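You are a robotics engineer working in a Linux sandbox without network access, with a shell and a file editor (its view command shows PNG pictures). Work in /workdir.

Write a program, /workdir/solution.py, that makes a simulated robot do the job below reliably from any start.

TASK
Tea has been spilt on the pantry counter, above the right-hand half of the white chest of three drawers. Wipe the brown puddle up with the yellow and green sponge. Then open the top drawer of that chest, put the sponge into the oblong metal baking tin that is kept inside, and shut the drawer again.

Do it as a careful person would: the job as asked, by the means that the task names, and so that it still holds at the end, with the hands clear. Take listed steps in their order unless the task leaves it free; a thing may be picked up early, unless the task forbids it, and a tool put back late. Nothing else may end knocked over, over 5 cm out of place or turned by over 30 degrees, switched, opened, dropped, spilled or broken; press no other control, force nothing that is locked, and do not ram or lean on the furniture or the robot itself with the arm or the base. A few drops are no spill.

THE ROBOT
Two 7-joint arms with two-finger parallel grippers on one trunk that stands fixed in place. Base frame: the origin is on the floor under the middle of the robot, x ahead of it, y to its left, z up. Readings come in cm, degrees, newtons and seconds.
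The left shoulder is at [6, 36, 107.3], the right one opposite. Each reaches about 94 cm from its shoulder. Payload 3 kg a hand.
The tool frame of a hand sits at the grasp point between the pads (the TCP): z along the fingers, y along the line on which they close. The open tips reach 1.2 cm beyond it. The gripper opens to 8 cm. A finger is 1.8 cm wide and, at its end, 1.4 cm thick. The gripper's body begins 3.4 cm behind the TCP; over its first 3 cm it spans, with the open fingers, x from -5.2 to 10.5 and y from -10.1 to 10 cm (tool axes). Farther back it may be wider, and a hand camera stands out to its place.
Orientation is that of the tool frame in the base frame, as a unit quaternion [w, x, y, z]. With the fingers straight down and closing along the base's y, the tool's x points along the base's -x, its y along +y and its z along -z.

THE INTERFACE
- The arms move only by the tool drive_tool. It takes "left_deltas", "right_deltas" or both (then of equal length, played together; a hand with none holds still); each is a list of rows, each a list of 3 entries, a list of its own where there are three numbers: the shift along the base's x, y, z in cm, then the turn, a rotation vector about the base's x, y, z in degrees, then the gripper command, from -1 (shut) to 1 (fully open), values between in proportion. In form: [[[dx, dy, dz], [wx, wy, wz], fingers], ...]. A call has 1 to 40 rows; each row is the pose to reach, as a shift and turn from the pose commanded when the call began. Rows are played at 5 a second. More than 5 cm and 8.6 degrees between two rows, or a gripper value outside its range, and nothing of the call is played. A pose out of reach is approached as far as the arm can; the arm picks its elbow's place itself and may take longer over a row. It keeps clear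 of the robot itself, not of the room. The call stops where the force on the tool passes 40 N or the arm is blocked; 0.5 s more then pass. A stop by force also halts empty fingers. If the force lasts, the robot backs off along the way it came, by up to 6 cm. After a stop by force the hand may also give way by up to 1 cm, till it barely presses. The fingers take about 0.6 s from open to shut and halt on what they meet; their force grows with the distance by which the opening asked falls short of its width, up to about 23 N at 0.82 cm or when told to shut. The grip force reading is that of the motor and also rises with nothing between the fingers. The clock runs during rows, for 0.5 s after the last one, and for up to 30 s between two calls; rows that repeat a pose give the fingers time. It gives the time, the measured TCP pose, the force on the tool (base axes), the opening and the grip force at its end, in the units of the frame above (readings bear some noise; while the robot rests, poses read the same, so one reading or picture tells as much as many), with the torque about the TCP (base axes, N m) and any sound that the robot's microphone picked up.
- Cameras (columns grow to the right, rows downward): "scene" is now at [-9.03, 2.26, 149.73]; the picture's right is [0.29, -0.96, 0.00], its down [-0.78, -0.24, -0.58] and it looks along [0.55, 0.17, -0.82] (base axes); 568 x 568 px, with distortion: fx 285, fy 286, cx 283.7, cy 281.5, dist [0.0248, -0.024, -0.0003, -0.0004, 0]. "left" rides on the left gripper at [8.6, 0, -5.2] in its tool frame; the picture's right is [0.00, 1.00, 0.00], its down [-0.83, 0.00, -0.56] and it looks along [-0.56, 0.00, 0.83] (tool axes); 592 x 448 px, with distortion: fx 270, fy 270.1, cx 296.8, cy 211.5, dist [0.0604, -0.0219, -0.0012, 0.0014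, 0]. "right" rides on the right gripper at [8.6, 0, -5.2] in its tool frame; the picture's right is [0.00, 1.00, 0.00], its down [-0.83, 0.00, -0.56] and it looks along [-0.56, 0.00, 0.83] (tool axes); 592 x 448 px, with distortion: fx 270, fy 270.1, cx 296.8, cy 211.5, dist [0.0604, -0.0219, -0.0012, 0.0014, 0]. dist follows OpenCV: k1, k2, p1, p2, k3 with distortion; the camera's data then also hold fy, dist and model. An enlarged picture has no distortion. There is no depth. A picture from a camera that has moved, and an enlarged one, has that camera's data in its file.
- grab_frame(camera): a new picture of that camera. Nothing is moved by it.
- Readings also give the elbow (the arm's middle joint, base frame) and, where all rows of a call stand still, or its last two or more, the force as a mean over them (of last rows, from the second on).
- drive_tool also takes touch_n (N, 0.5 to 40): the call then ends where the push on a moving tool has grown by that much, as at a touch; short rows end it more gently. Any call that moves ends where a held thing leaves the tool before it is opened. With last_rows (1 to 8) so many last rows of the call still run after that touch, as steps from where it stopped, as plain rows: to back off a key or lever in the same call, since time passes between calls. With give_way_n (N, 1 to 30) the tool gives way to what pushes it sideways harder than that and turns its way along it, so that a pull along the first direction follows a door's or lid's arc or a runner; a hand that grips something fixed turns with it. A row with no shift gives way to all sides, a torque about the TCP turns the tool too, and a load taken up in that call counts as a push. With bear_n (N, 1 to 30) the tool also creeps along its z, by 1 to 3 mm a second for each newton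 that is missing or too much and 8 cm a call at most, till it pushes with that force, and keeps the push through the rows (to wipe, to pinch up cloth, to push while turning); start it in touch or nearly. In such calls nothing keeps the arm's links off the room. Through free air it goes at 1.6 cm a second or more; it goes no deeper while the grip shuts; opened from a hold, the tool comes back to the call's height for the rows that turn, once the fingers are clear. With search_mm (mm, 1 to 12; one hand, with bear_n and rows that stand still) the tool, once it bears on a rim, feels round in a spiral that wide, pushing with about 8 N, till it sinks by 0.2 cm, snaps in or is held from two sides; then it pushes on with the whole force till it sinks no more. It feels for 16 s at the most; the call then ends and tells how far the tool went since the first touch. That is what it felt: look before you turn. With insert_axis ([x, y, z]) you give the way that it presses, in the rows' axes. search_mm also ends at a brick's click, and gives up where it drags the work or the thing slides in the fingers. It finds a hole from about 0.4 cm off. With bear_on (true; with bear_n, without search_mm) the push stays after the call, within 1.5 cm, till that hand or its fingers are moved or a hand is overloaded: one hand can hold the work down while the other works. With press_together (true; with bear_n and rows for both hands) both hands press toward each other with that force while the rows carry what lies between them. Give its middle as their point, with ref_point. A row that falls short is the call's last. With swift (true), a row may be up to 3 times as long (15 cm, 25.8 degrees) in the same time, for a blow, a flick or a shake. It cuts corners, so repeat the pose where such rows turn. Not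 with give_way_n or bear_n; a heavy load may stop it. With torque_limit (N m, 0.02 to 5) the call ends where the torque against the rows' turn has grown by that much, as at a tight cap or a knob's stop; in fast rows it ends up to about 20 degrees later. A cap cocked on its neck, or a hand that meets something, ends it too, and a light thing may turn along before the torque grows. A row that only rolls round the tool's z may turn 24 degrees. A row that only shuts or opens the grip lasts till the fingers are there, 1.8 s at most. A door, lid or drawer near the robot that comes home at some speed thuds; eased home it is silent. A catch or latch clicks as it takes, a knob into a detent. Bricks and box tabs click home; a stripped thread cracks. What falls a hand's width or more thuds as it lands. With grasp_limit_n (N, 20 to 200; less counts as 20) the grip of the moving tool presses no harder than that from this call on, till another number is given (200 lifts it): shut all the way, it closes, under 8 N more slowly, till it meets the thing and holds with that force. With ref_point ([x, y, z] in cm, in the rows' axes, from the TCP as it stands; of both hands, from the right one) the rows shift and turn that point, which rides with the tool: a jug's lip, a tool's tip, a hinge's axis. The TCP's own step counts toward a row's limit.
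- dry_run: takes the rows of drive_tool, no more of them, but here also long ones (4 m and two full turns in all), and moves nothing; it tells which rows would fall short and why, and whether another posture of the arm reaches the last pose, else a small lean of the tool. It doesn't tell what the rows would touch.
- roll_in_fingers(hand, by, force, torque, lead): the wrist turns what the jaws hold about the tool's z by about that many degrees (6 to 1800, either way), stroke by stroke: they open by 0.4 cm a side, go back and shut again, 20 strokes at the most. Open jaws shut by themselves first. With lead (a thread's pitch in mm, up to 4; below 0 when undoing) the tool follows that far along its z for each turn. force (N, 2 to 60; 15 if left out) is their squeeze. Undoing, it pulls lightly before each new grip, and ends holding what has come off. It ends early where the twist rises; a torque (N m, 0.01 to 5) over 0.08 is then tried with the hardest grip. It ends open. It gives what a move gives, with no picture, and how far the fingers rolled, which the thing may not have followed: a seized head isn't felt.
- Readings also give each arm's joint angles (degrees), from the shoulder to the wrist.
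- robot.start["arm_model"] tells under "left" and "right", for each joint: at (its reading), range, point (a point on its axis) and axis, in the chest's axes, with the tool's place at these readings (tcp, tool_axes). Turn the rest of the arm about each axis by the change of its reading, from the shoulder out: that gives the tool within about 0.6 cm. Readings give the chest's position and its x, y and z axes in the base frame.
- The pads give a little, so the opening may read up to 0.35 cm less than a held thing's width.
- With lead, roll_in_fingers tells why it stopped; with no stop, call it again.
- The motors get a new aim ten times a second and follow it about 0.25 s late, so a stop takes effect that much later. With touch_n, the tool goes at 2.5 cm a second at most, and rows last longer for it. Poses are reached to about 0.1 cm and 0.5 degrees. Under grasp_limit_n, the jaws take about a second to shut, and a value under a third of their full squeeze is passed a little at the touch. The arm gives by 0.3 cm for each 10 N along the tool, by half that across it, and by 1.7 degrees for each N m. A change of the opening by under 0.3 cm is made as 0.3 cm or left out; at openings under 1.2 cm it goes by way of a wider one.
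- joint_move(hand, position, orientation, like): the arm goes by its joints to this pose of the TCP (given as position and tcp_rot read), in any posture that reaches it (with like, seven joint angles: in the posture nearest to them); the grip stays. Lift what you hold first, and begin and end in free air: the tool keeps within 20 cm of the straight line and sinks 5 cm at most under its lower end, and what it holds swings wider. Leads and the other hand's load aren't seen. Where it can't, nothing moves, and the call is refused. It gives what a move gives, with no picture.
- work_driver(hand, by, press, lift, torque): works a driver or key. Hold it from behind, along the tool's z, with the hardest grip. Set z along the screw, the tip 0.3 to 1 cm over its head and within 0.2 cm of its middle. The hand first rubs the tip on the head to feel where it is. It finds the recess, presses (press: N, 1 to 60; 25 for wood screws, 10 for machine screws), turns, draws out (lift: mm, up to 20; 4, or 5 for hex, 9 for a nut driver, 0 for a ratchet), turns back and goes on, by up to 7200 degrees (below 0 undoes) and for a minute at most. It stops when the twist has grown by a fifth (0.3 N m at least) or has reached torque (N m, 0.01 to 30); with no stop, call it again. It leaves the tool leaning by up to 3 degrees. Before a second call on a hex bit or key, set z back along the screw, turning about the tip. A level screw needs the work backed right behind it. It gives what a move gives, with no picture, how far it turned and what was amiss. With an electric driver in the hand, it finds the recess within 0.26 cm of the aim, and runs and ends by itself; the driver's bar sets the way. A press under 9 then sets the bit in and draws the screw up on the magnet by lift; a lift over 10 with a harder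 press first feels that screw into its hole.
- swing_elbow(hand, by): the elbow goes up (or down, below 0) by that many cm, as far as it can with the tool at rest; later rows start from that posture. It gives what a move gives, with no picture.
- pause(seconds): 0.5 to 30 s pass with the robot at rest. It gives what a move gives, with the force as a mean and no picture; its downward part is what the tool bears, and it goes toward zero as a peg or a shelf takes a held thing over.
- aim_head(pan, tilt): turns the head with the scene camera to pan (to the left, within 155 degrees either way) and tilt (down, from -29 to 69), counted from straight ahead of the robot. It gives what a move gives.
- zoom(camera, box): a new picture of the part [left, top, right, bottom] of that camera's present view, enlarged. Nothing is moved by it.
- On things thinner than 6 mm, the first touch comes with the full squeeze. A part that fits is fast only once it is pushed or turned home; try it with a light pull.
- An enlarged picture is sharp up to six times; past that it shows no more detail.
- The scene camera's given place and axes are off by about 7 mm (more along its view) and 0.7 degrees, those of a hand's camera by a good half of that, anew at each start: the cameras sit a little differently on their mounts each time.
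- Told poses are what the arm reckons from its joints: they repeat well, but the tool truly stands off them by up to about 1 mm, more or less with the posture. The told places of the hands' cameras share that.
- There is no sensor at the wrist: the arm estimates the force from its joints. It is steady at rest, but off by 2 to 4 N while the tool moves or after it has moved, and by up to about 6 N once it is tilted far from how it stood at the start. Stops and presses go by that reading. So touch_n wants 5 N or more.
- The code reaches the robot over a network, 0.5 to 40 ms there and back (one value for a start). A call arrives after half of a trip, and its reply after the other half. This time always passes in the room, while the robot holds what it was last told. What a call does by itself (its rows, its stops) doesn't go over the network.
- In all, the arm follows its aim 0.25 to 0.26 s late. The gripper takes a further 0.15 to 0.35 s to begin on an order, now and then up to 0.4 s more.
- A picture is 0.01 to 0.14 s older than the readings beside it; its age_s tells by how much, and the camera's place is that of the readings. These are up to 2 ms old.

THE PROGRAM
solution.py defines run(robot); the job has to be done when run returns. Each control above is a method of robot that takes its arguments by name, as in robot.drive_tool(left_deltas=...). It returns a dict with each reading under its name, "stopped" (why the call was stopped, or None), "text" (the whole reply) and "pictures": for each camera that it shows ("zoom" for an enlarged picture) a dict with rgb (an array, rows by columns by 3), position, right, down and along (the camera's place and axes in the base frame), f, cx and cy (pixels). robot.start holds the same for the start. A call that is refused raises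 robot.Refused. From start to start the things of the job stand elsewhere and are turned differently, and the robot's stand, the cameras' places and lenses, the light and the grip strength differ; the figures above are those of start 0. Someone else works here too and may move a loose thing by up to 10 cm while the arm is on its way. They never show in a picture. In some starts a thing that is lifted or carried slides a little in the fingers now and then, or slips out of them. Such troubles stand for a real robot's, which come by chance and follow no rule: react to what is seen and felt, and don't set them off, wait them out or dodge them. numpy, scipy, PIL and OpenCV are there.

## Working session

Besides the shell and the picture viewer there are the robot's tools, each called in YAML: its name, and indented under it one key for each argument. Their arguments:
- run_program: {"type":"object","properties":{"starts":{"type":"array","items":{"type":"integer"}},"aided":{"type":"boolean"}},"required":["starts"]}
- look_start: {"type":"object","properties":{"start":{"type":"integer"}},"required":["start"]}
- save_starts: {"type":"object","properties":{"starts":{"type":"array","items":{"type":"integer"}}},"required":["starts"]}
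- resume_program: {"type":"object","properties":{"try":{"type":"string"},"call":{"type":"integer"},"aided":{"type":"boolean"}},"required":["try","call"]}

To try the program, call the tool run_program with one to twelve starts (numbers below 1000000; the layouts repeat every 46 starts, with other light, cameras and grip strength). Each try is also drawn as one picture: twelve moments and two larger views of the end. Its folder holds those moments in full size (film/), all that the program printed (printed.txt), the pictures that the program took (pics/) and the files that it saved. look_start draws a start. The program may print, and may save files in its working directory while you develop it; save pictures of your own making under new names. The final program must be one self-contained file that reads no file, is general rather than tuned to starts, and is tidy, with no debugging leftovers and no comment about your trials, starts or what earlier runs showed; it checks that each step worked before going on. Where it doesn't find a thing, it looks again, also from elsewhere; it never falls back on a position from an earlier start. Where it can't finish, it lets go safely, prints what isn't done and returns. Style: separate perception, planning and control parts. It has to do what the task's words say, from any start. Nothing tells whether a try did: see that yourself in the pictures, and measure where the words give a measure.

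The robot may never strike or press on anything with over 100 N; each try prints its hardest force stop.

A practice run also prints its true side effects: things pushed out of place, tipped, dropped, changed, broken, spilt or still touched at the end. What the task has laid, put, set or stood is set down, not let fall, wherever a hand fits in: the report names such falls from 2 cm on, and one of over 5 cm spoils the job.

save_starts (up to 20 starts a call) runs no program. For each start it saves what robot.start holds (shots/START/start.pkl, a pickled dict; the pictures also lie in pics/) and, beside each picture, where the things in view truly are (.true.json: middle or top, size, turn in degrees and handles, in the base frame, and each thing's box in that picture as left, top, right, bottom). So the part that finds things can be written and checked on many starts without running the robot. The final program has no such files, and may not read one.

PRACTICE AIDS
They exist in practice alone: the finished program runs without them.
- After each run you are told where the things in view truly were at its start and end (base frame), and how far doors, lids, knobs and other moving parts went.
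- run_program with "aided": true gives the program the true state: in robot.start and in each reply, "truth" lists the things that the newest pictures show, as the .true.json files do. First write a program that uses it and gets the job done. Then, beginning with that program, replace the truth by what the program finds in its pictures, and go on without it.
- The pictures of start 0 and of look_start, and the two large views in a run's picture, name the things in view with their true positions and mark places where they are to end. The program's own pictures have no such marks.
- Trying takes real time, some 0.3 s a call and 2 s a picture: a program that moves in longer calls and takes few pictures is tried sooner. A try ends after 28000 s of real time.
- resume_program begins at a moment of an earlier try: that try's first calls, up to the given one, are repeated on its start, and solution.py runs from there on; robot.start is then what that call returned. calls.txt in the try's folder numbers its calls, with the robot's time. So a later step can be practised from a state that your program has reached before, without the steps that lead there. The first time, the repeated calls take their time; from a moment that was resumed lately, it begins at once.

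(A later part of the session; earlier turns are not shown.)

```bash
cd /workdir && cat src/h_job.py
```

```text
# ------------------------------------------------------------------------------------------------
# The job
# ------------------------------------------------------------------------------------------------
# A spot to look from is the place of the camera and the point that it faces.
COUNTER_SPOTS = [((-15, -14, 108), (7, -14, 87)), ((-8, -24, 110), (10, -12, 87)), ((-8, 0, 112), (12, -8, 87))]
DRAWER_SPOTS = [((-23, -20, 102), (-5, -20, 66)), ((-18, -10, 98), (0, -20, 66)), ((-26, -26, 106), (0, -18, 66))]
COUNTER_AREA = (COUNTER_Z, (-2, 30), (-45, 20))
WIPE_LAPS, WIPE_SQUASH = 2, 0.35


def other(hand):
    return HANDS[hand == 'left']


class Job:
    def __init__(self, robot):
        self.rig = Rig(robot)
        self.planner = None
        self.rests = {}
        self.busy = None
        self.spot = None
        self.opening = 0.0
        self.tin = None
        self.tea = None
        self.sponge = None
        self.hold = None

    # Moving about

    def room(self, opening=None):
        if opening is not None:
            return pantry(self.rig.base, opening)
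        return pantry(self.rig.base, self.opening, self.tin)

    def settle_frame(self, base):
        self.rig.set_base(base)
        self.planner = Planner(self.rig.arms)

    def bystander(self, hand):
        """The spheres of the other arm, as it will stand while this hand works."""
        idle = other(hand)
        return self.rig.arms[idle].spheres(self.rests.get(idle, self.rig.joints(idle)))

    def plan(self, motion, hands=HANDS, stay=False):
        """The best feasible plan and the route to its start, or None."""
        plans = []
        for hand in sorted(hands, key=lambda hand: hand != (self.busy or 'right')):
            plan = self.planner.plan_for(hand, motion, self.rig.joints(hand), self.bystander(hand), stay)
            route = [] if stay or plan is None else self.route(hand, plan.joints, plan.legs[0].width)
            if plan is not None and route is not None:
                plans.append(plan._replace(route=route, cost=plan.cost + 2 * len(plans)))
                if plan.cost < 1.5 * len(plan.legs):
                    break
        return min(plans, key=lambda plan: plan.cost, default=None)

    def route(self, hand, joints, width):
        leg = Leg(self.room(), max(width, self.rig.width[hand]))
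        return self.planner.route(hand, self.rig.joints(hand), joints, leg, self.bystander(hand))

    def begin(self, plan):
        """Bring the plan's hand to the first corner of its path."""
        if plan is None:
            raise Setback('neither arm has room for the next move')
        if self.busy != plan.hand:
            self.rest()
        self.busy, self.spot = plan.hand, None
        self.rig.follow(plan.hand, plan.route)
        self.rig.width[plan.hand] = plan.legs[0].width
        self.rig.move(plan.hand, [plan.corners[0]] * 3)
        return plan

    def rest(self):
        if self.busy:
            route = self.route(self.busy, self.rests[self.busy], 0)
            if route is None:
                raise Setback(f'the {self.busy} arm finds no way back')
            self.rig.follow(self.busy, route)
            self.busy = self.spot = None

    def views(self, spots):
        """Pictures by a hand's camera, from one spot after the other."""
        for spot in spots:
            if spot != self.spot:
                plan = self.plan(look_motion(self.room(), *np.array(spot)))
                if plan is None:
                    continue
                self.begin(plan)
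                self.spot = spot
            yield self.rig.hand_view(self.busy)

    # Finding things

    def find_chest_by_head(self, picture=None):
        rig = self.rig
        pan, tilt = rig.state['head pan, tilt']
        for aim in None, (pan + 35, tilt), (pan - 35, tilt), (0, 35):
            if aim:
                rig.aim_head(*aim)
            chest = find_chest(rig.head_view(None if aim else picture, in_base=True))
            if chest is not None:
                rig.head_frame = chest
                self.settle_frame(np.linalg.inv(chest))
                return
        raise Failure('the chest of drawers is not to be seen')

    def locate_chest(self):
        """Fix the chest's frame, roughly by the head and then closely by a hand's camera."""
        rig = self.rig
        self.find_chest_by_head(rig.robot.start['pictures']['scene'])
        for hand in HANDS:
            self.rests[hand] = self.begin(self.plan(rest_motion(self.room(), rig.base, hand), [hand])).joints
            self.busy = None
        x, y, z = apply(np.linalg.inv(rig.base), [-3, -5, 80]) - rig.robot.start['pictures']['scene']['position']
        rig.aim_head(np.degrees(np.arctan2(y, x)), np.degrees(np.arctan2(-z, np.hypot(x, y))))
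        self.find_chest_by_head()
        for view in self.views(COUNTER_SPOTS):
            error = chest_error(view)
            if error is not None:
                self.settle_frame(np.linalg.inv(error) @ rig.base)
                return True
        raise Failure('the chest of drawers cannot be made out from close by')

    def locate_sponge(self):
        for view in self.views(COUNTER_SPOTS):
            self.sponge = find_sponge(view, *COUNTER_AREA)
            if self.sponge:
                return
        raise Failure('the sponge is not to be seen')

    def locate_tea(self, spots):
        """Note the outline of the tea, if there is any to be seen."""
        for view in self.views(spots):
            tea = find_tea(view)
            if len(tea) > 40:
                self.tea = cv2.convexHull(tea.astype(np.float32))[:, 0]
                return

    def measure_opening(self, spots):
        for view in self.views(spots):
            opening = drawer_opening(view)
            if opening is not None:
                self.opening = max(opening, 0)
                return opening
        raise Failure("the drawer's front is not to be seen")

    def look_into_tin(self):
        """Note where the tin is; returns whether the sponge lies in it."""
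        for view in self.views(DRAWER_SPOTS):
            self.tin = find_tin(view, self.opening)
            if self.tin is not None:
                return sponge_in_tin(view, self.tin)
        raise Failure('the baking tin is not to be seen')

    # Handling the sponge

    def take_sponge(self, onward, grip):
        """Grasp and lift the sponge so that the onward motion can follow; returns the plan."""
        self.locate_sponge()
        for _ in range(8):
            plan = self.plan(after_pick(self.room(), self.sponge, onward, grip))
            if plan is None and has_moved(pose([*FREE_PLACE, self.sponge.pose[2, 3]]), self.sponge.pose):
                self.free_sponge()
            elif plan is not None and self.grasp(self.begin(plan)):
                return plan
        raise Failure('neither hand finds a way to take the sponge there')

    def free_sponge(self):
        """Bring the sponge to a place with more room: carried if the fingers fit round it, else slid."""
        plan = self.plan(after_pick(self.room(), self.sponge, set_down_motion(self.room()), FETCHING_GRIP))
        if plan is None:
            plan = self.begin(self.plan(drag_motion(self.room(), self.sponge)))
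            self.rig.drive(plan.hand, plan.corners[1:3], 0.5, touch_n=15)
            self.rig.move(plan.hand, [lifted(self.rig.tool(plan.hand), 5)])
        elif self.grasp(self.begin(plan)):
            self.set_sponge_down(plan)
        self.locate_sponge()

    def grasp(self, plan):
        """From the hover, take the sponge if it still lies where the plan has it; returns whether it did."""
        rig, planned = self.rig, self.sponge
        seen = find_sponge(rig.hand_view(plan.hand), *COUNTER_AREA)
        if seen is not None:
            self.sponge = seen._replace(pose=aligned(seen.pose, planned.pose))
            if has_moved(planned.pose, seen.pose):
                return False
            hover, grasp = self.sponge.pose @ np.linalg.inv(planned.pose) @ plan.corners[:2]
            touched = rig.drive(plan.hand, [hover, grasp], 1, touch_n=7)
            if not touched and sponge_match(rig.hand_view(plan.hand), seen) > 0.45:
                rig.set_fingers(plan.hand, GRIP_WIDTH)
                self.hold = plan.legs[1].hold
                self.carry([plan.corners[2]], 1)
                return True
            rig.move(plan.hand, [hover])
        self.locate_sponge()
        return False

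    def carry(self, corners, step=2.0, **options):
        """Drive with the sponge in the fingers; with touch_n, returns whether it met something."""
        stopped = self.rig.drive(self.busy, corners, step, **options)
        if not self.rig.gripping(self.busy):
            self.hold = None
            raise Setback('the sponge is no longer in the fingers')
        if stopped and not options:
            raise Setback(f'the {self.busy} hand was held up: {stopped}')
        return stopped

    def lay_down(self, way, down):
        """Carry the sponge along the way, lower it onto the counter and let go."""
        self.carry(way)
        self.carry([down], 0.4, touch_n=5)
        self.hold = None
        self.rig.set_fingers(self.busy, 8)
        self.rig.move(self.busy, [lifted(down, 7)])

    def set_sponge_down(self, plan):
        *_, via, over, down, _ = plan.corners
        self.lay_down([via, over], down)

    def let_go_in_tin(self, clear, over):
        """Open the fingers gently, and wider as they rise, so that they take nothing with them."""
        rig, hand = self.rig, self.busy
        self.hold = None
        for _ in range(3):
            for width in np.linspace(RELEASE_WIDTH - 1.6, RELEASE_WIDTH, 5):
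                rig.set_fingers(hand, width)
            if rig.finger_gap(hand) > RELEASE_WIDTH - 0.3:
                break
            rig.set_fingers(hand, rig.finger_gap(hand) - 0.8)
            rig.move(hand, [lifted(rig.tool(hand), 0.6)])
        for stop in np.linspace(rig.tool(hand), clear, 4):
            rig.move(hand, [stop], 0.5)
            rig.set_fingers(hand, widest_release(self.room(), [stop, clear, over]))

    # The steps

    def wipe(self):
        """Returns whether the counter is dry afterwards."""
        rig = self.rig
        if self.tea is None:
            self.locate_tea(COUNTER_SPOTS)
        if self.tea is None:
            raise Failure('the tea is not to be seen')
        plan = self.take_sponge(wipe_motion(self.room(), self.tea), WIPING_GRIP)
        _, grasp, start, via, over, *lap, _ = plan.corners
        lap = lifted(np.array(lap), -WIPE_SQUASH)
        try:
            self.carry([via, over])
            self.carry(lap[:1], 0.4, touch_n=10)
            for _ in range(WIPE_LAPS):
                self.carry(lap, 1.0)
            self.tea = None
        finally:
            rig.drive(plan.hand, [lifted(rig.tool(plan.hand), 2.5)])
            if self.hold:
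                aside = self.plan(in_hand(rig.tool(plan.hand), self.hold, set_down_motion(self.room())), [plan.hand], True)
                if aside is None:
                    self.lay_down([over, via, start], grasp)
                else:
                    self.set_sponge_down(aside)
        self.locate_tea(COUNTER_SPOTS[:1])
        return self.tea is None

    def open_drawer(self):
        """Returns whether the drawer is out as far as it can come."""
        wanted, before = free_travel(self.rig.base), self.opening
        if before < 8:
            self.pull_handle(wanted)
        else:
            self.hook_front(wanted)
        opening = self.measure_opening(DRAWER_SPOTS)
        return opening > wanted - 1 or wanted - 4 < opening < before + 0.5

    def pull_handle(self, wanted):
        rig = self.rig
        plan = self.begin(self.plan(handle_motion(self.room, self.opening, wanted)))
        _, grasp, pulled, _ = plan.corners
        hand = plan.hand
        try:
            rig.move(hand, [backed(grasp, 3.5)], touch_n=8)
            if not rig.drive(hand, [backed(grasp, -1)], 0.3, touch_n=6):
                raise Setback("the fingers did not meet the drawer's front")
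            rig.move(hand, [backed(rig.tool(hand), 0.15)])
            for width in 1.75, 1.3, 0:
                rig.set_fingers(hand, width, give_way_n=5)
            start = rig.tool(hand)
            goal = shifted(start, place_of(pulled) - place_of(grasp))
            if not rig.drive(hand, [goal], 1, touch_n=34):
                rig.drive(hand, [goal], 0.3, touch_n=10)
            self.opening += start[0, 3] - rig.tool(hand)[0, 3]
        finally:
            rig.set_fingers(hand, HANDLE_WIDTH)
            rig.drive(hand, [backed(rig.tool(hand), 4)], 1)

    def hook_front(self, wanted):
        rig = self.rig
        plan = self.begin(self.plan(hook_motion(self.room, self.opening, wanted)))
        _, hooked, pulled, _, _ = plan.corners
        try:
            rig.move(plan.hand, [hooked], 1, touch_n=8)
            if not rig.drive(plan.hand, [pulled], 1, touch_n=34):
                rig.drive(plan.hand, [pulled], 0.3, touch_n=10)
            self.opening = wanted
        finally:
            clear = shifted(rig.tool(plan.hand), [1.5, 0, 0])
            rig.drive(plan.hand, [clear, lifted(clear, 6)])

    def stow(self):
        """Returns whether the sponge lies in the tin."""
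        rig = self.rig
        if self.look_into_tin():
            return True
        plan = self.take_sponge(stow_motion(self.room(), self.tin), STOWING_GRIP)
        _, grasp, start, high, low, over, final, clear = plan.corners[:8]
        way_out = []
        try:
            self.carry([high])
            tin = find_tin(rig.hand_view(plan.hand), self.opening)
            if tin is not None and has_moved(self.tin, tin):
                raise Setback('the tin has been moved')
            for last, corner in (high, low), (low, over):
                way_out.insert(0, last)
                if self.carry([corner], 1, touch_n=9):
                    raise Setback('the hand met something in the drawer')
            way_out.insert(0, over)
            self.carry([final], 0.4, touch_n=6)
            if rig.tool(plan.hand)[2, 3] > final[2, 3] + 1:
                raise Setback('the sponge does not go down into the tin')
            self.let_go_in_tin(clear, over)
        finally:
            rig.drive(plan.hand, way_out or [rig.tool(plan.hand)], 1.5)
            if self.hold:
                self.lay_down([start], grasp)
        return self.look_into_tin()

    def shut_drawer(self):
        """Returns whether the drawer is shut."""
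        rig = self.rig
        self.tin = None
        plan = self.begin(self.plan(shut_motion(self.room, self.opening)))
        _, ready, begin, midway, home, away = plan.corners
        try:
            rig.move(plan.hand, [ready], touch_n=8)
            if not rig.drive(plan.hand, [begin, midway, shifted(home, [-1.5, 0, 0])], 1, touch_n=34):
                push = -rig.force(plan.hand)[0]
                rig.drive(plan.hand, [shifted(home, [0.6, 0, 0])], 0.25, touch_n=np.clip(32 - push, 8, 32))
            self.opening = max(home[0, 3] - rig.tool(plan.hand)[0, 3], 0)
        finally:
            rig.drive(plan.hand, [shifted(rig.tool(plan.hand), place_of(away) - place_of(home))])
        return self.measure_opening(COUNTER_SPOTS[:1] + DRAWER_SPOTS) < 0.6


def persist(step, tries=5):
    """Do a step until it reports that it has worked."""
    for _ in range(tries):
        try:
            if step():
                return
        except Setback as setback:
            print(f'Setback: {setback}.')
    raise Failure('several tries came to nothing')


def run(robot):
    job = Job(robot)
    steps = {'find the chest of drawers': job.locate_chest,
             'wipe up the tea': job.wipe,
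             'open the drawer': job.open_drawer,
             'put the sponge into the tin': job.stow,
             'shut the drawer': job.shut_drawer}
    undone = []
    for name, step in steps.items():
        if undone and not (step == job.shut_drawer and job.opening > 0):
            undone.append(name)
            continue
        try:
            persist(step)
        except (Failure, robot.Refused) as reason:
            undone.append(f'{name} ({reason})')
    try:
        job.rest()
    except (Setback, robot.Refused) as reason:
        undone.append(f'draw the hand back ({reason})')
    print(f"Not done: {'; '.join(undone)}." if undone else 'Done.')
```

```bash
cd /workdir && cat src/a_head.py src/d_model.py
```

```text
"""Wipe up the tea, put the sponge into the baking tin in the top drawer and shut the drawer.

Lengths are in cm, angles in degrees, poses are 4 x 4 matrices. Unless a name says otherwise they
are in the chest's frame, which is found in the pictures: its origin lies on the floor midway under
the top drawer's two handles, n runs into the chest, l to the left and z up.
"""
from collections import namedtuple
from functools import partial
from itertools import product

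import cv2
import numpy as np
from scipy.spatial.transform import Rotation

# ------------------------------------------------------------------------------------------------
# Build of the furniture and sizes of the things
# ------------------------------------------------------------------------------------------------
COUNTER_Z, COUNTER_EDGE = 87.5, 2.65
FRONT_FACE, FRONT_BACK, FRONT_TOP, FRONT_HALF = 2.7, 4.6, 79.0, 36.5
DRAWER_FLOOR, DRAWER_HALF, DRAWER_TRAVEL = 61.4, 33.5, 29.0
SLIT_N, SLIT_Z, SLIT_HALF = 4.9, 79.5, 35.2
HANDLE_L, HANDLE_Z = 20.3, 70.2
SPONGE = np.array([9.0, 6.2, 3.2])
TIN, TIN_WALL, TIN_FLOOR = np.array([22.0, 11.0, 6.0]), 0.3, 0.4


class Failure(Exception):
    """A step cannot be finished."""


# ------------------------------------------------------------------------------------------------
# Geometry
# ------------------------------------------------------------------------------------------------
def turn(axis, degrees):
    """Rotation matrices about 'x', 'y' or 'z'."""
    vectors = np.multiply.outer(degrees, np.eye(3)['xyz'.index(axis)])
    return Rotation.from_rotvec(vectors, degrees=True).as_matrix()


def pose(position, rotation=np.eye(3)):
    position, rotation = np.asarray(position, float), np.asarray(rotation, float)
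    result = np.zeros(np.broadcast_shapes(position.shape[:-1], rotation.shape[:-2]) + (4, 4))
    result[..., :3, :3], result[..., :3, 3], result[..., 3, 3] = rotation, position, 1
    return result


def place_of(poses):
    return poses[..., :3, 3]


def axes_of(poses):
    return poses[..., :3, :3]


def shifted(poses, shift):
    return pose(place_of(poses) + shift, axes_of(poses))


def apply(frame, points):
    return np.asarray(points, float) @ axes_of(frame).T + place_of(frame)


def grid(*axes):
    """All combinations of the axes' values, with the coordinates in the last dimension."""
    return np.stack(np.meshgrid(*axes, indexing='ij'), -1).astype(float)


def difference(start, end):
    """Shift and rotation vector that lead from one pose to another."""
    relative = axes_of(end) @ np.swapaxes(axes_of(start), -1, -2)
    spin = Rotation.from_matrix(relative.reshape(-1, 3, 3)).as_rotvec(degrees=True)
    return place_of(end) - place_of(start), spin.reshape(relative.shape[:-1])


def aligned(oblong, reference):
    """Of the two poses that an oblong thing can be said to have, the one nearer to the reference."""
    return oblong @ pose([0, 0, 0], turn('z', 180 * (oblong[:3, 0] @ reference[:3, 0] < 0)))


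def has_moved(before, after):
    """Whether an oblong thing lies clearly elsewhere than before."""
    shift, spin = difference(before, aligned(after, before))
    return np.linalg.norm(shift) > 1.1 or np.linalg.norm(spin) > 7


def interpolate(corners, step, angle):
    """Poses along straight legs through corners (..., k, 4, 4), and the indices of those at corners."""
    poses, ends = [corners[..., 0, :, :]], [0]
    for leg in range(corners.shape[-3] - 1):
        start = corners[..., leg, :, :]
        shift, spin = difference(start, corners[..., leg + 1, :, :])
        count = int(np.ceil(max(np.linalg.norm(shift, axis=-1).max() / step,
                                np.linalg.norm(spin, axis=-1).max() / angle, 1)))
        for part in np.arange(1, count + 1) / count:
            rotation = Rotation.from_rotvec(spin * part, degrees=True).as_matrix()
            poses.append(pose(place_of(start) + shift * part, rotation @ axes_of(start)))
        ends.append(len(poses) - 1)
    return np.stack(poses, -3), ends


def tool_axes(yaw=0.0, pitch=0.0, roll=0.0):
    """Fingers down; pitch points them along the heading yaw, roll to the left of it."""
    return turn('z', yaw) @ turn('y', -np.asarray(pitch)) @ turn('x', roll) @ np.diag([-1., 1, -1])


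# ------------------------------------------------------------------------------------------------
# Planning: the robot's shape and the room to keep clear of
# ------------------------------------------------------------------------------------------------
Boxes = namedtuple('Boxes', 'frame middle half')
Leg = namedtuple('Leg', 'room width hold touching', defaults=(8.0, None, False))
Hold = namedtuple('Hold', 'pose size')

PLATFORM_FRONT = 16.0
FINGER_PARTS = 6
WRIST_RADIUS = 4.8
BULGE = 0.7


def boxes(spans, frame=np.eye(4)):
    spans = np.array(spans, float)
    return Boxes(frame, spans.mean(2), np.abs(spans[..., 1] - spans[..., 0]) / 2)


def box_corners(middle, half):
    return middle + grid(*[(-1, 1)] * 3).reshape(8, 3) * half


def hand_boxes(width):
    """Fingers, palm, camera and, last, the axis of the wrist, in the tool's frame."""
    fingers = [[(-1, 1), (side * (width / 2 + inner), side * (width / 2 + outer)), depth]
               for inner, outer, depth in ((0, 1.4, (-0.4, 1.2)), (0, 2.1, (-1.2, -0.4)),
                                           (0, 2.6, (-4, -1.2)))
               for side in (1, -1)]
    return boxes(fingers + [[(-1.9, 1.9), (-10.2, 10.2), (-7, -3.6)],
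                            [(-3, 3), (-10.2, 10.2), (-14.5, -7)],
                            [(-5.2, 0), (-2.2, 2.2), (-7.6, -3.9)],
                            [(0, 7), (-0.8, 0.8), (-10.5, -6.8)],
                            [(6.8, 10.6), (-1.7, 1.7), (-8.4, -4.2)],
                            [(0, 0), (0, 0), (-25, -15)]])


def pantry(base, opening=0.0, tin=None):
    """Everything that the arms keep out of, with the drawer drawn out by opening."""
    face, back = FRONT_FACE - opening, FRONT_BACK - opening
    wide, inside = (-FRONT_HALF, FRONT_HALF), (-DRAWER_HALF, DRAWER_HALF)
    furniture = [[(COUNTER_EDGE, 60), (-100, 50), (84.6, COUNTER_Z)],
                 [(FRONT_BACK, 60), (-100, 50), (80, COUNTER_Z)],
                 [(-1, 60), (-100, 50), (0, 52)],
                 [(FRONT_FACE, 60), (-100, 50), (0, 59)],
                 [(FRONT_BACK, 60), (35, 50), (0, 85)],
                 [(FRONT_BACK, 60), (-100, -35), (0, 85)],
                 [(-200, 60), (-100, -39), (0, COUNTER_Z)]]
    drawer = [[(face, back), wide, (59, FRONT_TOP)],
              [(face, 45), inside, (59, DRAWER_FLOOR)],
              [(face, 45), (-4, DRAWER_HALF), (59, 68.7)],
              [(face, 45), (-11, -4), (59, 66.5)]]
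    for side in 1, -1:
        drawer += [[(face, 45), (side * DRAWER_HALF, side * 35.2), (59, 78)],
                   [(-0.6 - opening, face), (side * 15.5, side * 25.1), (69.4, 71)]]
    walls = [[(45, 60), (-100, 50), (0, 250)],
             [(-4, 60), (47, 60), (0, 250)],
             [(-200, -75), (47, 60), (0, 250)],
             [(-200, 45), (-100, -62), (87, 250)]]
    clutter = [[(9, 33.2), (3.8, 39), (87, 93.3)],
               [(15, 22), (-15.4, -12.7), (92.5, 108.5)],
               [(19.8, 37), (-19, -9.5), (87, 112)],
               [(21.5, 35), (-22.7, -5.7), (87, 110)],
               [(21.5, 26), (-6, -2.5), (87, 92.5)],
               [(15, 45), (-65, -33), (87, 116)],
               [(-100, 20), (-100, -49), (87, 130)]]
    trunk = [[(-20, PLATFORM_FRONT), (-50, 50), (69, 74)],
             [(-10, 10), (-10, 10), (0, 70)],
             [(-17, -5), (-6, 6), (70, 160)],
             [(-9, 14), (27, 45), (70, 100)],
             [(-9, 14), (-45, -27), (70, 100)]]
    room = [boxes(trunk, base), boxes(furniture + drawer + walls + clutter)]
    if tin is not None:
        long, short, tall = TIN[0] / 2, TIN[1] / 2, (0, TIN[2])
        room.append(boxes([span for side in (1, -1) for span in (
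            [(side * (long - 0.6), side * long), (-short, short), tall],
            [(-long, long), (side * (short - TIN_WALL), side * short), tall])], tin))
    return room


def free_travel(base):
    """How far the drawer can come out before a corner of its front nears the robot's platform."""
    openings = np.arange(0, DRAWER_TRAVEL + 0.05, 0.1)
    front = grid(FRONT_FACE - openings, np.linspace(-FRONT_HALF, FRONT_HALF, 40), [0])[:, :, 0]
    x, y, _ = np.moveaxis(apply(np.linalg.inv(base), front), -1, 0)
    blocked = ((x < PLATFORM_FRONT + 0.4) & (np.abs(y) < 51)).any(1)
    return openings[~np.maximum.accumulate(blocked)].max(initial=0)


def box_gaps(poses, parts, room, near=8.0):
    """Distance, up to near, of each part that rides on the poses from the room (separating axes)."""
    flat = poses.reshape(-1, 4, 4)
    gaps = np.full((len(flat), len(parts.middle)), near, np.float32)
    for frame, middle, half in room:
        local = (np.linalg.inv(frame) @ flat).astype(np.float32)
        axes = np.swapaxes(axes_of(local), 1, 2)
        centres = parts.middle.astype(np.float32) @ axes + place_of(local)[:, None]
        extents = parts.half.astype(np.float32) @ np.abs(axes)
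        lowest, highest = (centres - extents).min((0, 1)), (centres + extents).max((0, 1))
        close = ((middle - half < highest + near) & (middle + half > lowest - near)).all(1)
        for box, size in zip(middle[close].astype(np.float32), half[close].astype(np.float32)):
            apart = np.abs(centres - box) - extents - size
            gap = np.maximum(np.maximum(apart[..., 0], apart[..., 1]), apart[..., 2])
            i, j = np.nonzero(gap < gaps)
            own, offset, reach = axes[i], centres[i, j] - box, parts.half[j]
            gap = np.maximum(gap[i, j], (np.abs(np.einsum('nij,nj->ni', own, offset)) - reach
                                         - np.abs(own) @ size).max(1))
            for a, b, c in (0, 1, 2), (1, 2, 0), (2, 0, 1):
                across = np.abs(own[:, :, a])
                edge = (np.abs(offset[:, c, None] * own[:, :, b] - offset[:, b, None] * own[:, :, c])
                        - size[b] * np.abs(own[:, :, c]) - size[c] * np.abs(own[:, :, b])
                        - reach[:, [1, 2, 0]] * across[:, [2, 0, 1]]
                        - reach[:, [2, 0, 1]] * across[:, [1, 2, 0]])
                length = np.sqrt(np.maximum(1 - across ** 2, 0))
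                gap = np.maximum(gap, np.where(length > 0.05, edge / (length + 1e-6), -99).max(1))
            gaps[i, j] = np.minimum(gaps[i, j], gap)
    return gaps.reshape(poses.shape[:-2] + (-1,))


def hand_gaps(poses, leg):
    """Clearance of each part of the hand and, last, of what it holds."""
    gaps = box_gaps(poses, hand_boxes(leg.width), leg.room)
    gaps[..., -1] -= WRIST_RADIUS
    load = np.full(gaps.shape[:-1] + (1,), np.inf)
    if leg.hold is not None:
        held = shifted(poses @ np.reshape(leg.hold.pose, (-1, 1, 4, 4)), [0, 0, 1.5 if leg.touching else -BULGE])
        load = box_gaps(held, Boxes(None, np.zeros((1, 3)), leg.hold.size[None] / 2), leg.room)
    elif leg.touching:
        gaps[..., :FINGER_PARTS] = np.inf
    return np.concatenate([gaps, load.reshape(gaps.shape[:-1] + (1,))], -1)


def point_gaps(points, group):
    local = apply(np.linalg.inv(group.frame), points).astype(np.float32)
    gaps = np.full(points.shape[:-1], np.inf, np.float32)
    for middle, half in zip(group.middle.astype(np.float32), group.half.astype(np.float32)):
        outside = np.maximum(np.abs(local - middle) - half, 0)
        gaps = np.minimum(gaps, np.einsum('...i,...i', outside, outside))
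    return np.sqrt(gaps)


class Arm:
    """Kinematics of one arm, and its shape as a set of spheres."""
    UPPER, LINKS = 4, 15

    def __init__(self, start, hand, base):
        model = start['arm_model'][hand]
        trunk = base @ pose(start['chest position'], np.transpose(start['chest axes']))
        self.hand = hand
        self.zero = np.array(model['at'])
        self.low, self.high = np.transpose(model['range'])
        self.points = apply(trunk, model['point'])
        self.axes = np.array(model['axis']) @ axes_of(trunk).T
        self.axes /= np.linalg.norm(self.axes, axis=1, keepdims=True)
        self.tool = trunk @ pose(model['tcp'], np.transpose(model['tool_axes']))
        self.skew = np.cross(np.eye(3), self.axes[:, None])
        _, shoulder, upper, elbow, wrist = self.points[:5]
        mirror = 1 if hand == 'right' else -1
        along, aside = mirror * self.axes[4:6]
        spheres = [(0, shoulder + k * self.axes[1], 6.5) for k in (-6, 6)]
        spheres += [(2, shoulder + k * (upper - shoulder), 6.5) for k in (0.4, 0.7)]
        spheres += [(3, elbow + k * self.axes[3], 6.5) for k in (-5, 5)]
        spheres += [(4, wrist - back * along + out * aside, radius) for back, out, radius in (
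            (31, 0, 6.5), (24, 0, 6.2), (18, 4.5, 5.5), (12, 7.5, 4.5), (6, 8, 4.5), (0, 7.5, 5.5))]
        spheres += [(5, wrist, 5.5)] + [(5, apply(self.tool, [0, 0, -h]), 5) for h in (25.3, 19.3)]
        spheres += [(6, apply(self.tool, centre), radius) for centre, radius in (
            ((0, -6.5, -9), 6.5), ((0, 6.5, -9), 6.5), ((8.6, 0, -6), 3), ((0, 0, -2), 5.5))]
        self.link, self.centres, self.radii = (np.array(column) for column in zip(*spheres))

    def chain(self, joints):
        angles = np.radians(joints - self.zero)[..., None, None]
        turns = np.eye(3) + np.sin(angles) * self.skew + (1 - np.cos(angles)) * (self.skew @ self.skew)
        rotation, shift = np.eye(3), np.zeros(3)
        rotations, shifts = [], []
        for j, point in enumerate(self.points):
            shift = shift + rotation @ point
            rotation = rotation @ turns[..., j, :, :]
            shift = shift - rotation @ point
            rotations.append(rotation)
            shifts.append(shift)
        return np.stack(rotations, -3), np.stack(shifts, -2)

    def forward(self, joints):
        rotations, shifts = self.chain(joints)
        return pose(shifts[..., 6, :], rotations[..., 6, :, :]) @ self.tool

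    def spheres(self, joints):
        rotations, shifts = self.chain(joints)
        return (np.einsum('...kij,kj->...ki', rotations[..., self.link, :, :], self.centres)
                + shifts[..., self.link, :])

    def inverse(self, targets, joints, rounds):
        """Postures near the given ones that reach the targets, and by how much each misses."""
        joints, miss = joints.copy(), np.zeros(len(joints))
        todo = np.arange(len(joints))
        for _ in range(rounds):
            rotations, shifts = self.chain(joints[todo])
            now = pose(shifts[:, 6], rotations[:, 6]) @ self.tool
            shift, spin = difference(now, targets[todo])
            error = np.hstack([shift, 20 * np.radians(spin)])
            miss[todo] = np.abs(error).max(1)
            off = miss[todo] > 0.1
            todo = todo[off]
            if not len(todo):
                break
            axes = np.einsum('nkij,kj->nki', rotations[off], self.axes)
            points = np.einsum('nkij,kj->nki', rotations[off], self.points) + shifts[off]
            motion = np.concatenate([np.cross(axes, place_of(now[off])[:, None] - points), 20 * axes], 2)
            damped = np.swapaxes(motion, 1, 2) @ motion + 2 * np.eye(6)
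            step = np.degrees(motion @ np.linalg.solve(damped, error[off, :, None]))[..., 0]
            step *= np.minimum(1, 25 / (np.abs(step).max(1, keepdims=True) + 1e-9))
            joints[todo] = np.clip(joints[todo] + step, self.low, self.high)
        return joints, miss

    def track(self, poses, seeds):
        """Postures along paths of poses, beginning near the seeds, and the worst miss of each path."""
        steps = [self.inverse(poses[:, 0], seeds, 40)]
        for k in range(1, poses.shape[1]):
            steps.append(self.inverse(poses[:, k], steps[-1][0], 6))
        postures, misses = zip(*steps)
        return np.stack(postures, 1), np.max(misses, 0)

    def stretch(self, poses):
        """Least distance from shoulder to wrist that each pose takes."""
        x, y, z = np.moveaxis(np.einsum('...ji,...j->...i', axes_of(poses),
                                        self.points[1] - place_of(poses)), -1, 0)
        return np.hypot(np.hypot(x, y) - 8.8, z + 21)

    def gaps(self, joints, room, others):
        """Least clearance of the links from the room, the trunk, the other arm and each other."""
        centres = self.spheres(joints)
        trunk, *things = room
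        links = slice(self.UPPER, self.LINKS)
        gaps = [point_gaps(centres[..., 2:self.LINKS, :], group) - self.radii[2:self.LINKS]
                for group in things]
        gaps.append(point_gaps(centres[..., links, :], trunk) - self.radii[links])
        for own, far, radii in ((slice(10, None), centres[..., None, :self.UPPER, :], self.radii[:self.UPPER]),
                                (slice(self.UPPER, None), others, self.radii)):
            apart = np.linalg.norm(centres[..., own, None, :] - far, axis=-1) - radii
            gaps.append(apart.min(-1) - self.radii[own])
        return np.concatenate(gaps, -1).min(-1)
```

```bash
cd /workdir && cat src/e_search.py src/g_control.py src/z_dev.py; cat sb.py
```

```text
# ------------------------------------------------------------------------------------------------
# Planning: search for hand paths and arm postures
# ------------------------------------------------------------------------------------------------
# A motion is a family of hand paths: ranges of its parameters, and a function that turns arrays of
# them into the paths' corners, the legs between the corners and a list of demerits. The best path
# has the least sum of squared demerits; it is feasible if none of them passes LIMIT.
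Motion = namedtuple('Motion', 'ranges build')
Plan = namedtuple('Plan', 'hand corners legs joints cost route', defaults=[None])

LIMIT = 8.0


def shortfall(value, wanted, least):
    """A demerit that is 0 from wanted on and rises, steeply at the end, to LIMIT at least."""
    lack = np.maximum(wanted - value, 0) / (wanted - least)
    return 2 * lack + (LIMIT - 2) * np.maximum(lack - 0.8, 0) / 0.2


def descend(rate, values, low, high, rounds):
    """Damped Gauss-Newton steps on many sets of values at once; returns them, the best first.

    rate gives the demerits of sets of values, and the values again with their postures made exact.
    """
    count, size = values.shape
    probe, span = 0.015, high - low
    dampings = np.array([3, 20, 100, 600, 4000, 1e12])[:, None, None, None] * np.eye(size)
    for _ in range(rounds):
        inward = np.where(values + probe * span > high, -probe, probe)
        probes = values[:, None] + np.eye(size + 1, size, -1) * (inward * span)[:, None]
        demerits = rate(probes.reshape(-1, size))[0].reshape(count, size + 1, -1)
        slopes = (demerits[:, 1:] - demerits[:, :1]) / inward[..., None]
        downhill = -slopes @ demerits[:, 0, :, None]
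        free = ~np.where(downhill[..., 0] > 0, values >= high, values <= low)[..., None]
        slopes, downhill = slopes * free, downhill * free
        steps = np.linalg.solve(slopes @ np.swapaxes(slopes, 1, 2) + dampings, downhill[None])[..., 0]
        demerits, trials = rate(np.clip(values + steps * span, low, high).reshape(-1, size))
        cost = (demerits ** 2).sum(1)
        best = cost.reshape(-1, count).argmin(0) * count + np.arange(count)
        values = trials[best[np.argsort(cost[best])]]
    return values


class Planner:
    """Finds the best path of a motion that an arm can follow with room to spare."""

    def __init__(self, arms):
        self.arms = arms
        self.random = np.random.default_rng(0)

    @staticmethod
    def trace(motion, values):
        corners, legs, demerits = motion.build(**dict(zip(motion.ranges, values.T)))
        return np.stack(np.broadcast_arrays(*corners), 1), legs, demerits

    def rate(self, arm, motion, values, now=None, others=None):
        """Demerits of each path. With now, its values end in a posture near which the arm begins."""
        corners, legs, demerits = self.trace(motion, values)
        poses, ends = interpolate(corners, 2.5, 10)
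        spans = [slice(first, last + 1) for first, last in zip(ends, ends[1:])]
        demerits.append(shortfall(-arm.stretch(poses).max(1), -65, -71.3))
        for span, leg in zip(spans, legs):
            gaps = hand_gaps(poses[:, span], leg).min(1).T
            demerits += [shortfall(gaps[:FINGER_PARTS].min(0), 0.8, -0.1), shortfall(gaps[-1], 1.2, -0.2),
                         *shortfall(gaps[FINGER_PARTS:-1], 1.8, 0.1)]
        if now is not None:
            track, miss = arm.track(poses, values[:, -7:])
            values = np.hstack([values[:, :-7], track[:, 0]])
            slack = np.minimum(track - arm.low, arm.high - track).min(1)
            demerits += [shortfall(arm.gaps(track[:, span], leg.room, others).min(1), 4, 0.3)
                         for span, leg in zip(spans, legs)]
            demerits += [*shortfall(slack.T, 22, 4), *(track[:, 0] - now).T / 150,
                         shortfall(-miss, -0.15, -0.4).clip(0, 10 * LIMIT),
                         shortfall(-np.abs(np.diff(track, axis=1)).max((1, 2)), -12, -30)]
        return np.stack(np.broadcast_arrays(*demerits), 1), values

    def plan_for(self, hand, motion, now, others, stay=False):
        """The best plan for one hand, or None; with stay, it starts from the present posture."""
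        arm = self.arms[hand]
        rate_hand = partial(self.rate, arm, motion)
        rate_arm = partial(rate_hand, now=now, others=others)

        def best(rate, values, count):
            demerits, values = rate(values)
            return values[np.argsort((demerits.clip(-LIMIT, 2 * LIMIT) ** 2).sum(1))[:count]]
        low, high = np.transpose(list(motion.ranges.values())).astype(float)
        values = best(rate_hand, self.random.uniform(low, high, (60 * len(low), len(low))), 32)
        values = descend(rate_hand, values, low, high, len(low) // 4)
        seeds = 0.7 * self.random.uniform(arm.low, arm.high, (10 * len(values), 7)) + 0.3 * now
        seeds[::1 if stay else 10] = now
        values = best(rate_arm, np.hstack([np.repeat(values, 10, 0), seeds])[::10 if stay else 1], 8)
        low, high = np.r_[low, now if stay else arm.low], np.r_[high, now if stay else arm.high]
        for count in 8, 3:
            values = descend(rate_arm, values[:count], low, high, 4)
        demerits, values = rate_arm(values[:1])
        corners, legs, _ = self.trace(motion, values)
        feasible = np.abs(demerits).max() <= LIMIT
        return Plan(hand, corners[0], legs, values[0, -7:], (demerits ** 2).sum()) if feasible else None

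    def route(self, hand, start, goal, leg, others):
        """Postures that lead through free air from start to goal, or None."""
        arm = self.arms[hand]

        def clearance(joints):
            return np.minimum(arm.gaps(joints, leg.room, others), hand_gaps(arm.forward(joints), leg).min(-1))

        at_start, at_goal = clearance(np.array([start, goal]))

        def free(a, b):
            line = np.linspace(a, b, 40, axis=-2)
            wanted = np.minimum(at_start - 0.3 + np.abs(line - start).max(-1) / 15,
                                at_goal - 0.3 + np.abs(line - goal).max(-1) / 15)
            return (clearance(line) > np.minimum(wanted, 2.5)).all(-1)

        if free(start, goal):
            return [goal]
        for spread in 15, 30, 50:
            vias = np.linspace(start, goal, 1200) + self.random.normal(0, spread, (1200, 7))
            vias = np.clip(vias, arm.low + 5, arm.high - 5)
            vias = vias[clearance(vias) > 3]
            detour = np.linalg.norm(vias - start, axis=1) + np.linalg.norm(vias - goal, axis=1)
            vias = vias[np.argsort(detour)[:400]]
            first, last = free(start, vias), free(vias, goal)
            if (first & last).any():
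                return [vias[first & last][0], goal]
            if first.any() and last.any():
                pairs = np.array(list(product(vias[first][:20], vias[last][:20])))
                pairs = pairs[free(pairs[:, 0], pairs[:, 1])]
                if len(pairs):
                    return [*pairs[np.abs(pairs[:, 0] - pairs[:, 1]).sum(1).argmin()], goal]
        return None


# ------------------------------------------------------------------------------------------------
# Control
# ------------------------------------------------------------------------------------------------
HANDS = ('left', 'right')


class Setback(Exception):
    """A move did not go as planned; the step may be tried again."""


class Rig:
    """The robot's moves, readings and pictures, in the chest's frame."""

    def __init__(self, robot):
        self.robot = robot
        self.state = robot.start
        self.head_frame = np.eye(4)
        self.set_base(np.eye(4))
        self.width = {hand: 8.0 for hand in HANDS}
        self.mount = {hand: mount_error(View(robot.start['pictures'][hand], self.reading(hand)))
                      for hand in HANDS}

    def set_base(self, base):
        self.base = base
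        self.arms = {hand: Arm(self.robot.start, hand, base) for hand in HANDS}

    def reading(self, hand):
        """The tool's pose in the robot's base frame."""
        rotation = Rotation.from_quat(np.roll(self.state[f'{hand}_tcp_rot'], -1))
        return pose(self.state[f'{hand}_position'], rotation.as_matrix())

    def tool(self, hand):
        return self.base @ self.reading(hand)

    def joints(self, hand):
        return np.array(self.state[f'{hand}_joint angles'])

    def force(self, hand):
        return axes_of(self.base) @ self.state[f'{hand}_ft_force']

    def finger_gap(self, hand):
        return self.state[f'{hand}_gripper_width']

    def gripping(self, hand):
        return self.state[f'{hand}_gripper_force'] > 2.5 and self.finger_gap(hand) > 0.5

    def hand_view(self, hand):
        picture = self.robot.grab_frame(camera=hand)['pictures'][hand]
        true_place = picture['position'] + axes_of(self.reading(hand)) @ self.mount[hand]
        view = View(dict(picture, position=true_place), np.linalg.inv(self.base))
        parts = hand_boxes(self.finger_gap(hand))
        view.hide(apply(self.tool(hand), box_corners(middle, half + 0.1))
                  for middle, half in zip(parts.middle[:FINGER_PARTS], parts.half))
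        return view

    def head_view(self, picture=None, in_base=False):
        """The head's picture, in the chest's frame as the head saw it, which cancels its mount's error."""
        picture = picture or self.robot.grab_frame(camera='scene')['pictures']['scene']
        view = View(picture)
        directions = grid(*[(-1, 0, 1)] * 3).reshape(-1, 3)
        ball = directions / np.maximum(np.linalg.norm(directions, axis=1, keepdims=True), 1)
        for hand, arm in self.arms.items():
            centres = apply(np.linalg.inv(self.base), arm.spheres(self.joints(hand)))
            view.hide(centre + radius * ball for centre, radius in zip(centres, arm.radii)
                      if apply(np.linalg.inv(view.camera), centre)[2] > radius)
        if not in_base:
            view.camera = np.linalg.inv(self.head_frame) @ view.camera
        return view

    def aim_head(self, pan, tilt):
        self.state = self.robot.aim_head(pan=float(pan), tilt=float(tilt))

    def play(self, hand, poses, **options):
        """Send poses as rows of one call; returns why it stopped short, or None."""
        shifts, spins = difference(self.reading(hand), np.linalg.inv(self.base) @ poses)
        fingers = self.width[hand] / 4 - 1
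        rows = [[shift.tolist(), spin.tolist(), fingers] for shift, spin in zip(shifts, spins)]
        self.state = self.robot.drive_tool(**{f'{hand}_deltas': rows}, **options)
        stopped = self.state['stopped']
        distances = np.linalg.norm(place_of(poses) - place_of(self.tool(hand)), axis=1)
        if stopped and 'held thing' in stopped and self.gripping(hand):
            return self.play(hand, poses[distances.argmin():], **options)
        return stopped or ('the arm fell short' if distances[-1] > 1.8 else None)

    def drive(self, hand, corners, step=2.5, **options):
        """Go along straight legs through the corners; returns why it stopped short, or None."""
        poses, ends = interpolate(np.array([self.tool(hand), *corners]), step, 2 * step + 1)
        poses = poses[sorted([*range(1, len(poses)), *ends[1:-1]])]
        for first in range(0, len(poses), 40):
            stopped = self.play(hand, poses[first:first + 40], **options)
            if stopped:
                return stopped
        return None

    def move(self, hand, corners, step=2.5, **options):
        """Like drive, for a move that is to meet nothing."""
        stopped = self.drive(hand, corners, step, **options)
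        if stopped:
            raise Setback(f'the {hand} hand was held up: {stopped}')

    def set_fingers(self, hand, width, **options):
        self.width[hand] = float(width)
        self.play(hand, np.array([self.tool(hand)] * 5), **options)

    def follow(self, hand, postures):
        """Go through the postures by the joints, in stretches short enough to stay on the line."""
        for goal in postures:
            start = self.joints(hand)
            count = int(np.ceil(np.abs(goal - start).max() / 40))
            for joints in np.linspace(start, goal, count + 1)[1:]:
                target = np.linalg.inv(self.base) @ self.arms[hand].forward(joints)
                orientation = np.roll(Rotation.from_matrix(axes_of(target)).as_quat(), 1)
                try:
                    self.state = self.robot.joint_move(hand=hand, position=place_of(target).tolist(),
                                                       orientation=orientation.tolist(), like=joints.tolist())
                except self.robot.Refused as refusal:
                    raise Setback(f'the {hand} arm cannot go that way: {refusal}')
                if self.state['stopped'] or np.abs(self.joints(hand) - joints).max() > 15:
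                    raise Setback(f'the {hand} arm left its route')


import pickle, time, sys, traceback
LOG=[]; TRUTH={}; BASE=[np.eye(4)]
_print=print; _TR=[]
def print(*a,**k):
    _TR.append(' '.join(map(str,a)))
    if str(a[0]).startswith(('Setback','Not','Done')): _print(*a)
def _d(T):
    R=T[:3,:3]; x=-R[:,0]
    return '(%.1f %.1f %.1f|%.2f %.2f %.2f|%.0f)'%(*T[:3,3],*R[:,2],np.degrees(np.arctan2(x[1],x[0])))
def _p(T): return None if T is None else '(%.2f %.2f %.2f yaw %.1f)'%(*T[:3,3],np.degrees(np.arctan2(T[1,0],T[0,0])))
class Proxy:
    def __init__(s,r): s._r=r; s.start=r.start; s.Refused=r.Refused; s.n=0; s.note(r.start)
    def note(s,r):
        for t in r.get('truth',[]):
            o=TRUTH.get(t['name']); TRUTH[t['name']]=t
            if o and t['name'] in('sponge','loaf pan') and np.linalg.norm(np.subtract(o['centre'],t['centre']))>0.5: print('  TRUTH',t['name'],'#%d'%s.n,apply(BASE[0],t['centre']).round(1))
    def __getattr__(s,k):
        f=getattr(s._r,k)
        def g(**a):
            s.n+=1; r=f(**a); s.note(r); return r
        return g
def _wrap(owner,name,after):
    f=getattr(owner,name) if owner else globals()[name]
    def g(*a,**k):
        t=time.time()
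        try: r=f(*a,**k)
        except Exception as e:
            if name=='play': after(a,k,repr(e),0)
            raise
        after(a,k,r,time.time()-t); return r
    setattr(owner,name,g) if owner else globals().__setitem__(name,g)
def _play(a,k,r,t):
    s,h=a[:2]; S=s.state
    print('  #%d %.0fs %s %s w%.1f/%.1f F%s q%s %s %s'%(s.robot.n,S['time_s'],h[0],_d(s.tool(h)),S[h+'_gripper_width'],S[h+'_gripper_force'],(axes_of(s.base)@S[h+'_ft_force']).round(0).astype(int).tolist(),s.joints(h).round().astype(int).tolist(),k or '',(r or '')[:70]))
_wrap(Rig,'play',_play)
def _view(a,k,r,t):
    s=a[0]; LOG.append(dict(picture=r.picture,camera=r.camera,blind=np.packbits(r.blind),base=s.base,truth=dict(TRUTH),n=s.robot.n,hand=a[1] if len(a)>1 and isinstance(a[1],str) else None,tools={h:s.tool(h) for h in HANDS},caller=sys._getframe(2).f_code.co_name))
    print('  view',len(LOG)-1,'#%d'%s.robot.n,LOG[-1]['hand'],LOG[-1]['caller'])
_wrap(Rig,'hand_view',_view); _wrap(Rig,'head_view',_view)
_wrap(Rig,'follow',lambda a,k,r,t:print('  #%d follow'%a[0].robot.n,a[1],[q.round().astype(int).tolist() for q in a[2]]))
_wrap(Planner,'plan_for',lambda a,k,r,t:print('plan',a[1],sys._getframe(3).f_code.co_name,*(['%.1f in %.0fs'%(r.cost,t)]+[_d(c) for c in r.corners[:9]] if r else [None])))
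_wrap(Job,'settle_frame',lambda a,k,r,t:(BASE.__setitem__(0,a[1]),print('base',_p(a[1]))))
_wrap(None,'find_sponge',lambda a,k,r,t:print('  sponge',r and (_p(r.pose),r.size)))
_wrap(None,'find_tin',lambda a,k,r,t:print('  tin',_p(r)))
_wrap(None,'find_tea',lambda a,k,r,t:print('  tea %.1f cm2'%(len(r)*.0225),(r.min(0).round(1),r.max(0).round(1)) if len(r) else ''))
_wrap(None,'sponge_match',lambda a,k,r,t:print('  match',np.round(r,2)))
_wrap(None,'sponge_in_tin',lambda a,k,r,t:print('  in tin',r))
_wrap(None,'drawer_opening',lambda a,k,r,t:print('  opening',r))
_lg=Job.let_go_in_tin
_cy=Job.carry
def _carry(self,corners,step=2.0,**o):
    r=_cy(self,corners,step,**o)
    if o.get('touch_n')==9: find_tin(self.rig.hand_view(self.busy),self.opening)
    return r
Job.carry=_carry
_run=run
def run(robot):
    try: globals().get('experiment',_run)(Proxy(robot))
    except Exception: _print(traceback.format_exc()[-600:]); _TR.append(traceback.format_exc())
    finally: pickle.dump(LOG,open('log.pkl','wb')); open('trace.txt','w').write('\n'.join(_TR)+'\n')
from diag import *
import multiprocessing as mp, io, contextlib
def one(s):
    S,base,arms,P,q,sp,tin=setup(s); W=free_travel(base); room=pantry(base); out=''
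    for h in HANDS: q[h]=P.plan_for(h,rest_motion(room,base,h),q[h],arms[other[h]].spheres(q[other[h]])).joints
    tin=shifted(tin,[-W,0,0]); r=pantry(base,W,tin)
    m=after_pick(r,Sponge(pose([8,-6.5,89.1]),SPONGE),stow_motion(r,tin),STOWING_GRIP)
    for h in HANDS:
        o=arms[other[h]].spheres(q[other[h]]); t=time.time(); p=P.plan_for(h,m,q[h],o)
        v=dict(zip(m.ranges,last['v'][0])); c,legs,_=P.trace(m,last['v']); sp=c[0,6]@legs[1].hold.pose[0]
        out+='%2d %-5s %s %5.0f lean %3.0f along %4.1f q%d skew %3.0f nose %3.0f bank %3.0f drop %.1f fall %.1f %s %.0fs\n'%(s,h,'ok ' if p else 'NO ',(last['d']**2).sum(),v['lean'],v['along'],round(v['quarter']),v['skew'],np.degrees(np.arcsin(abs(sp[2,0]))),v['bank'],v['drop'],sp[2,3]-63.4,desc(c[0,6]),time.time()-t)
    return out
if __name__=='__main__':
    with mp.Pool(2) as p: print(''.join(p.map(one,[int(x) for x in sys.argv[1:]],1)))
```

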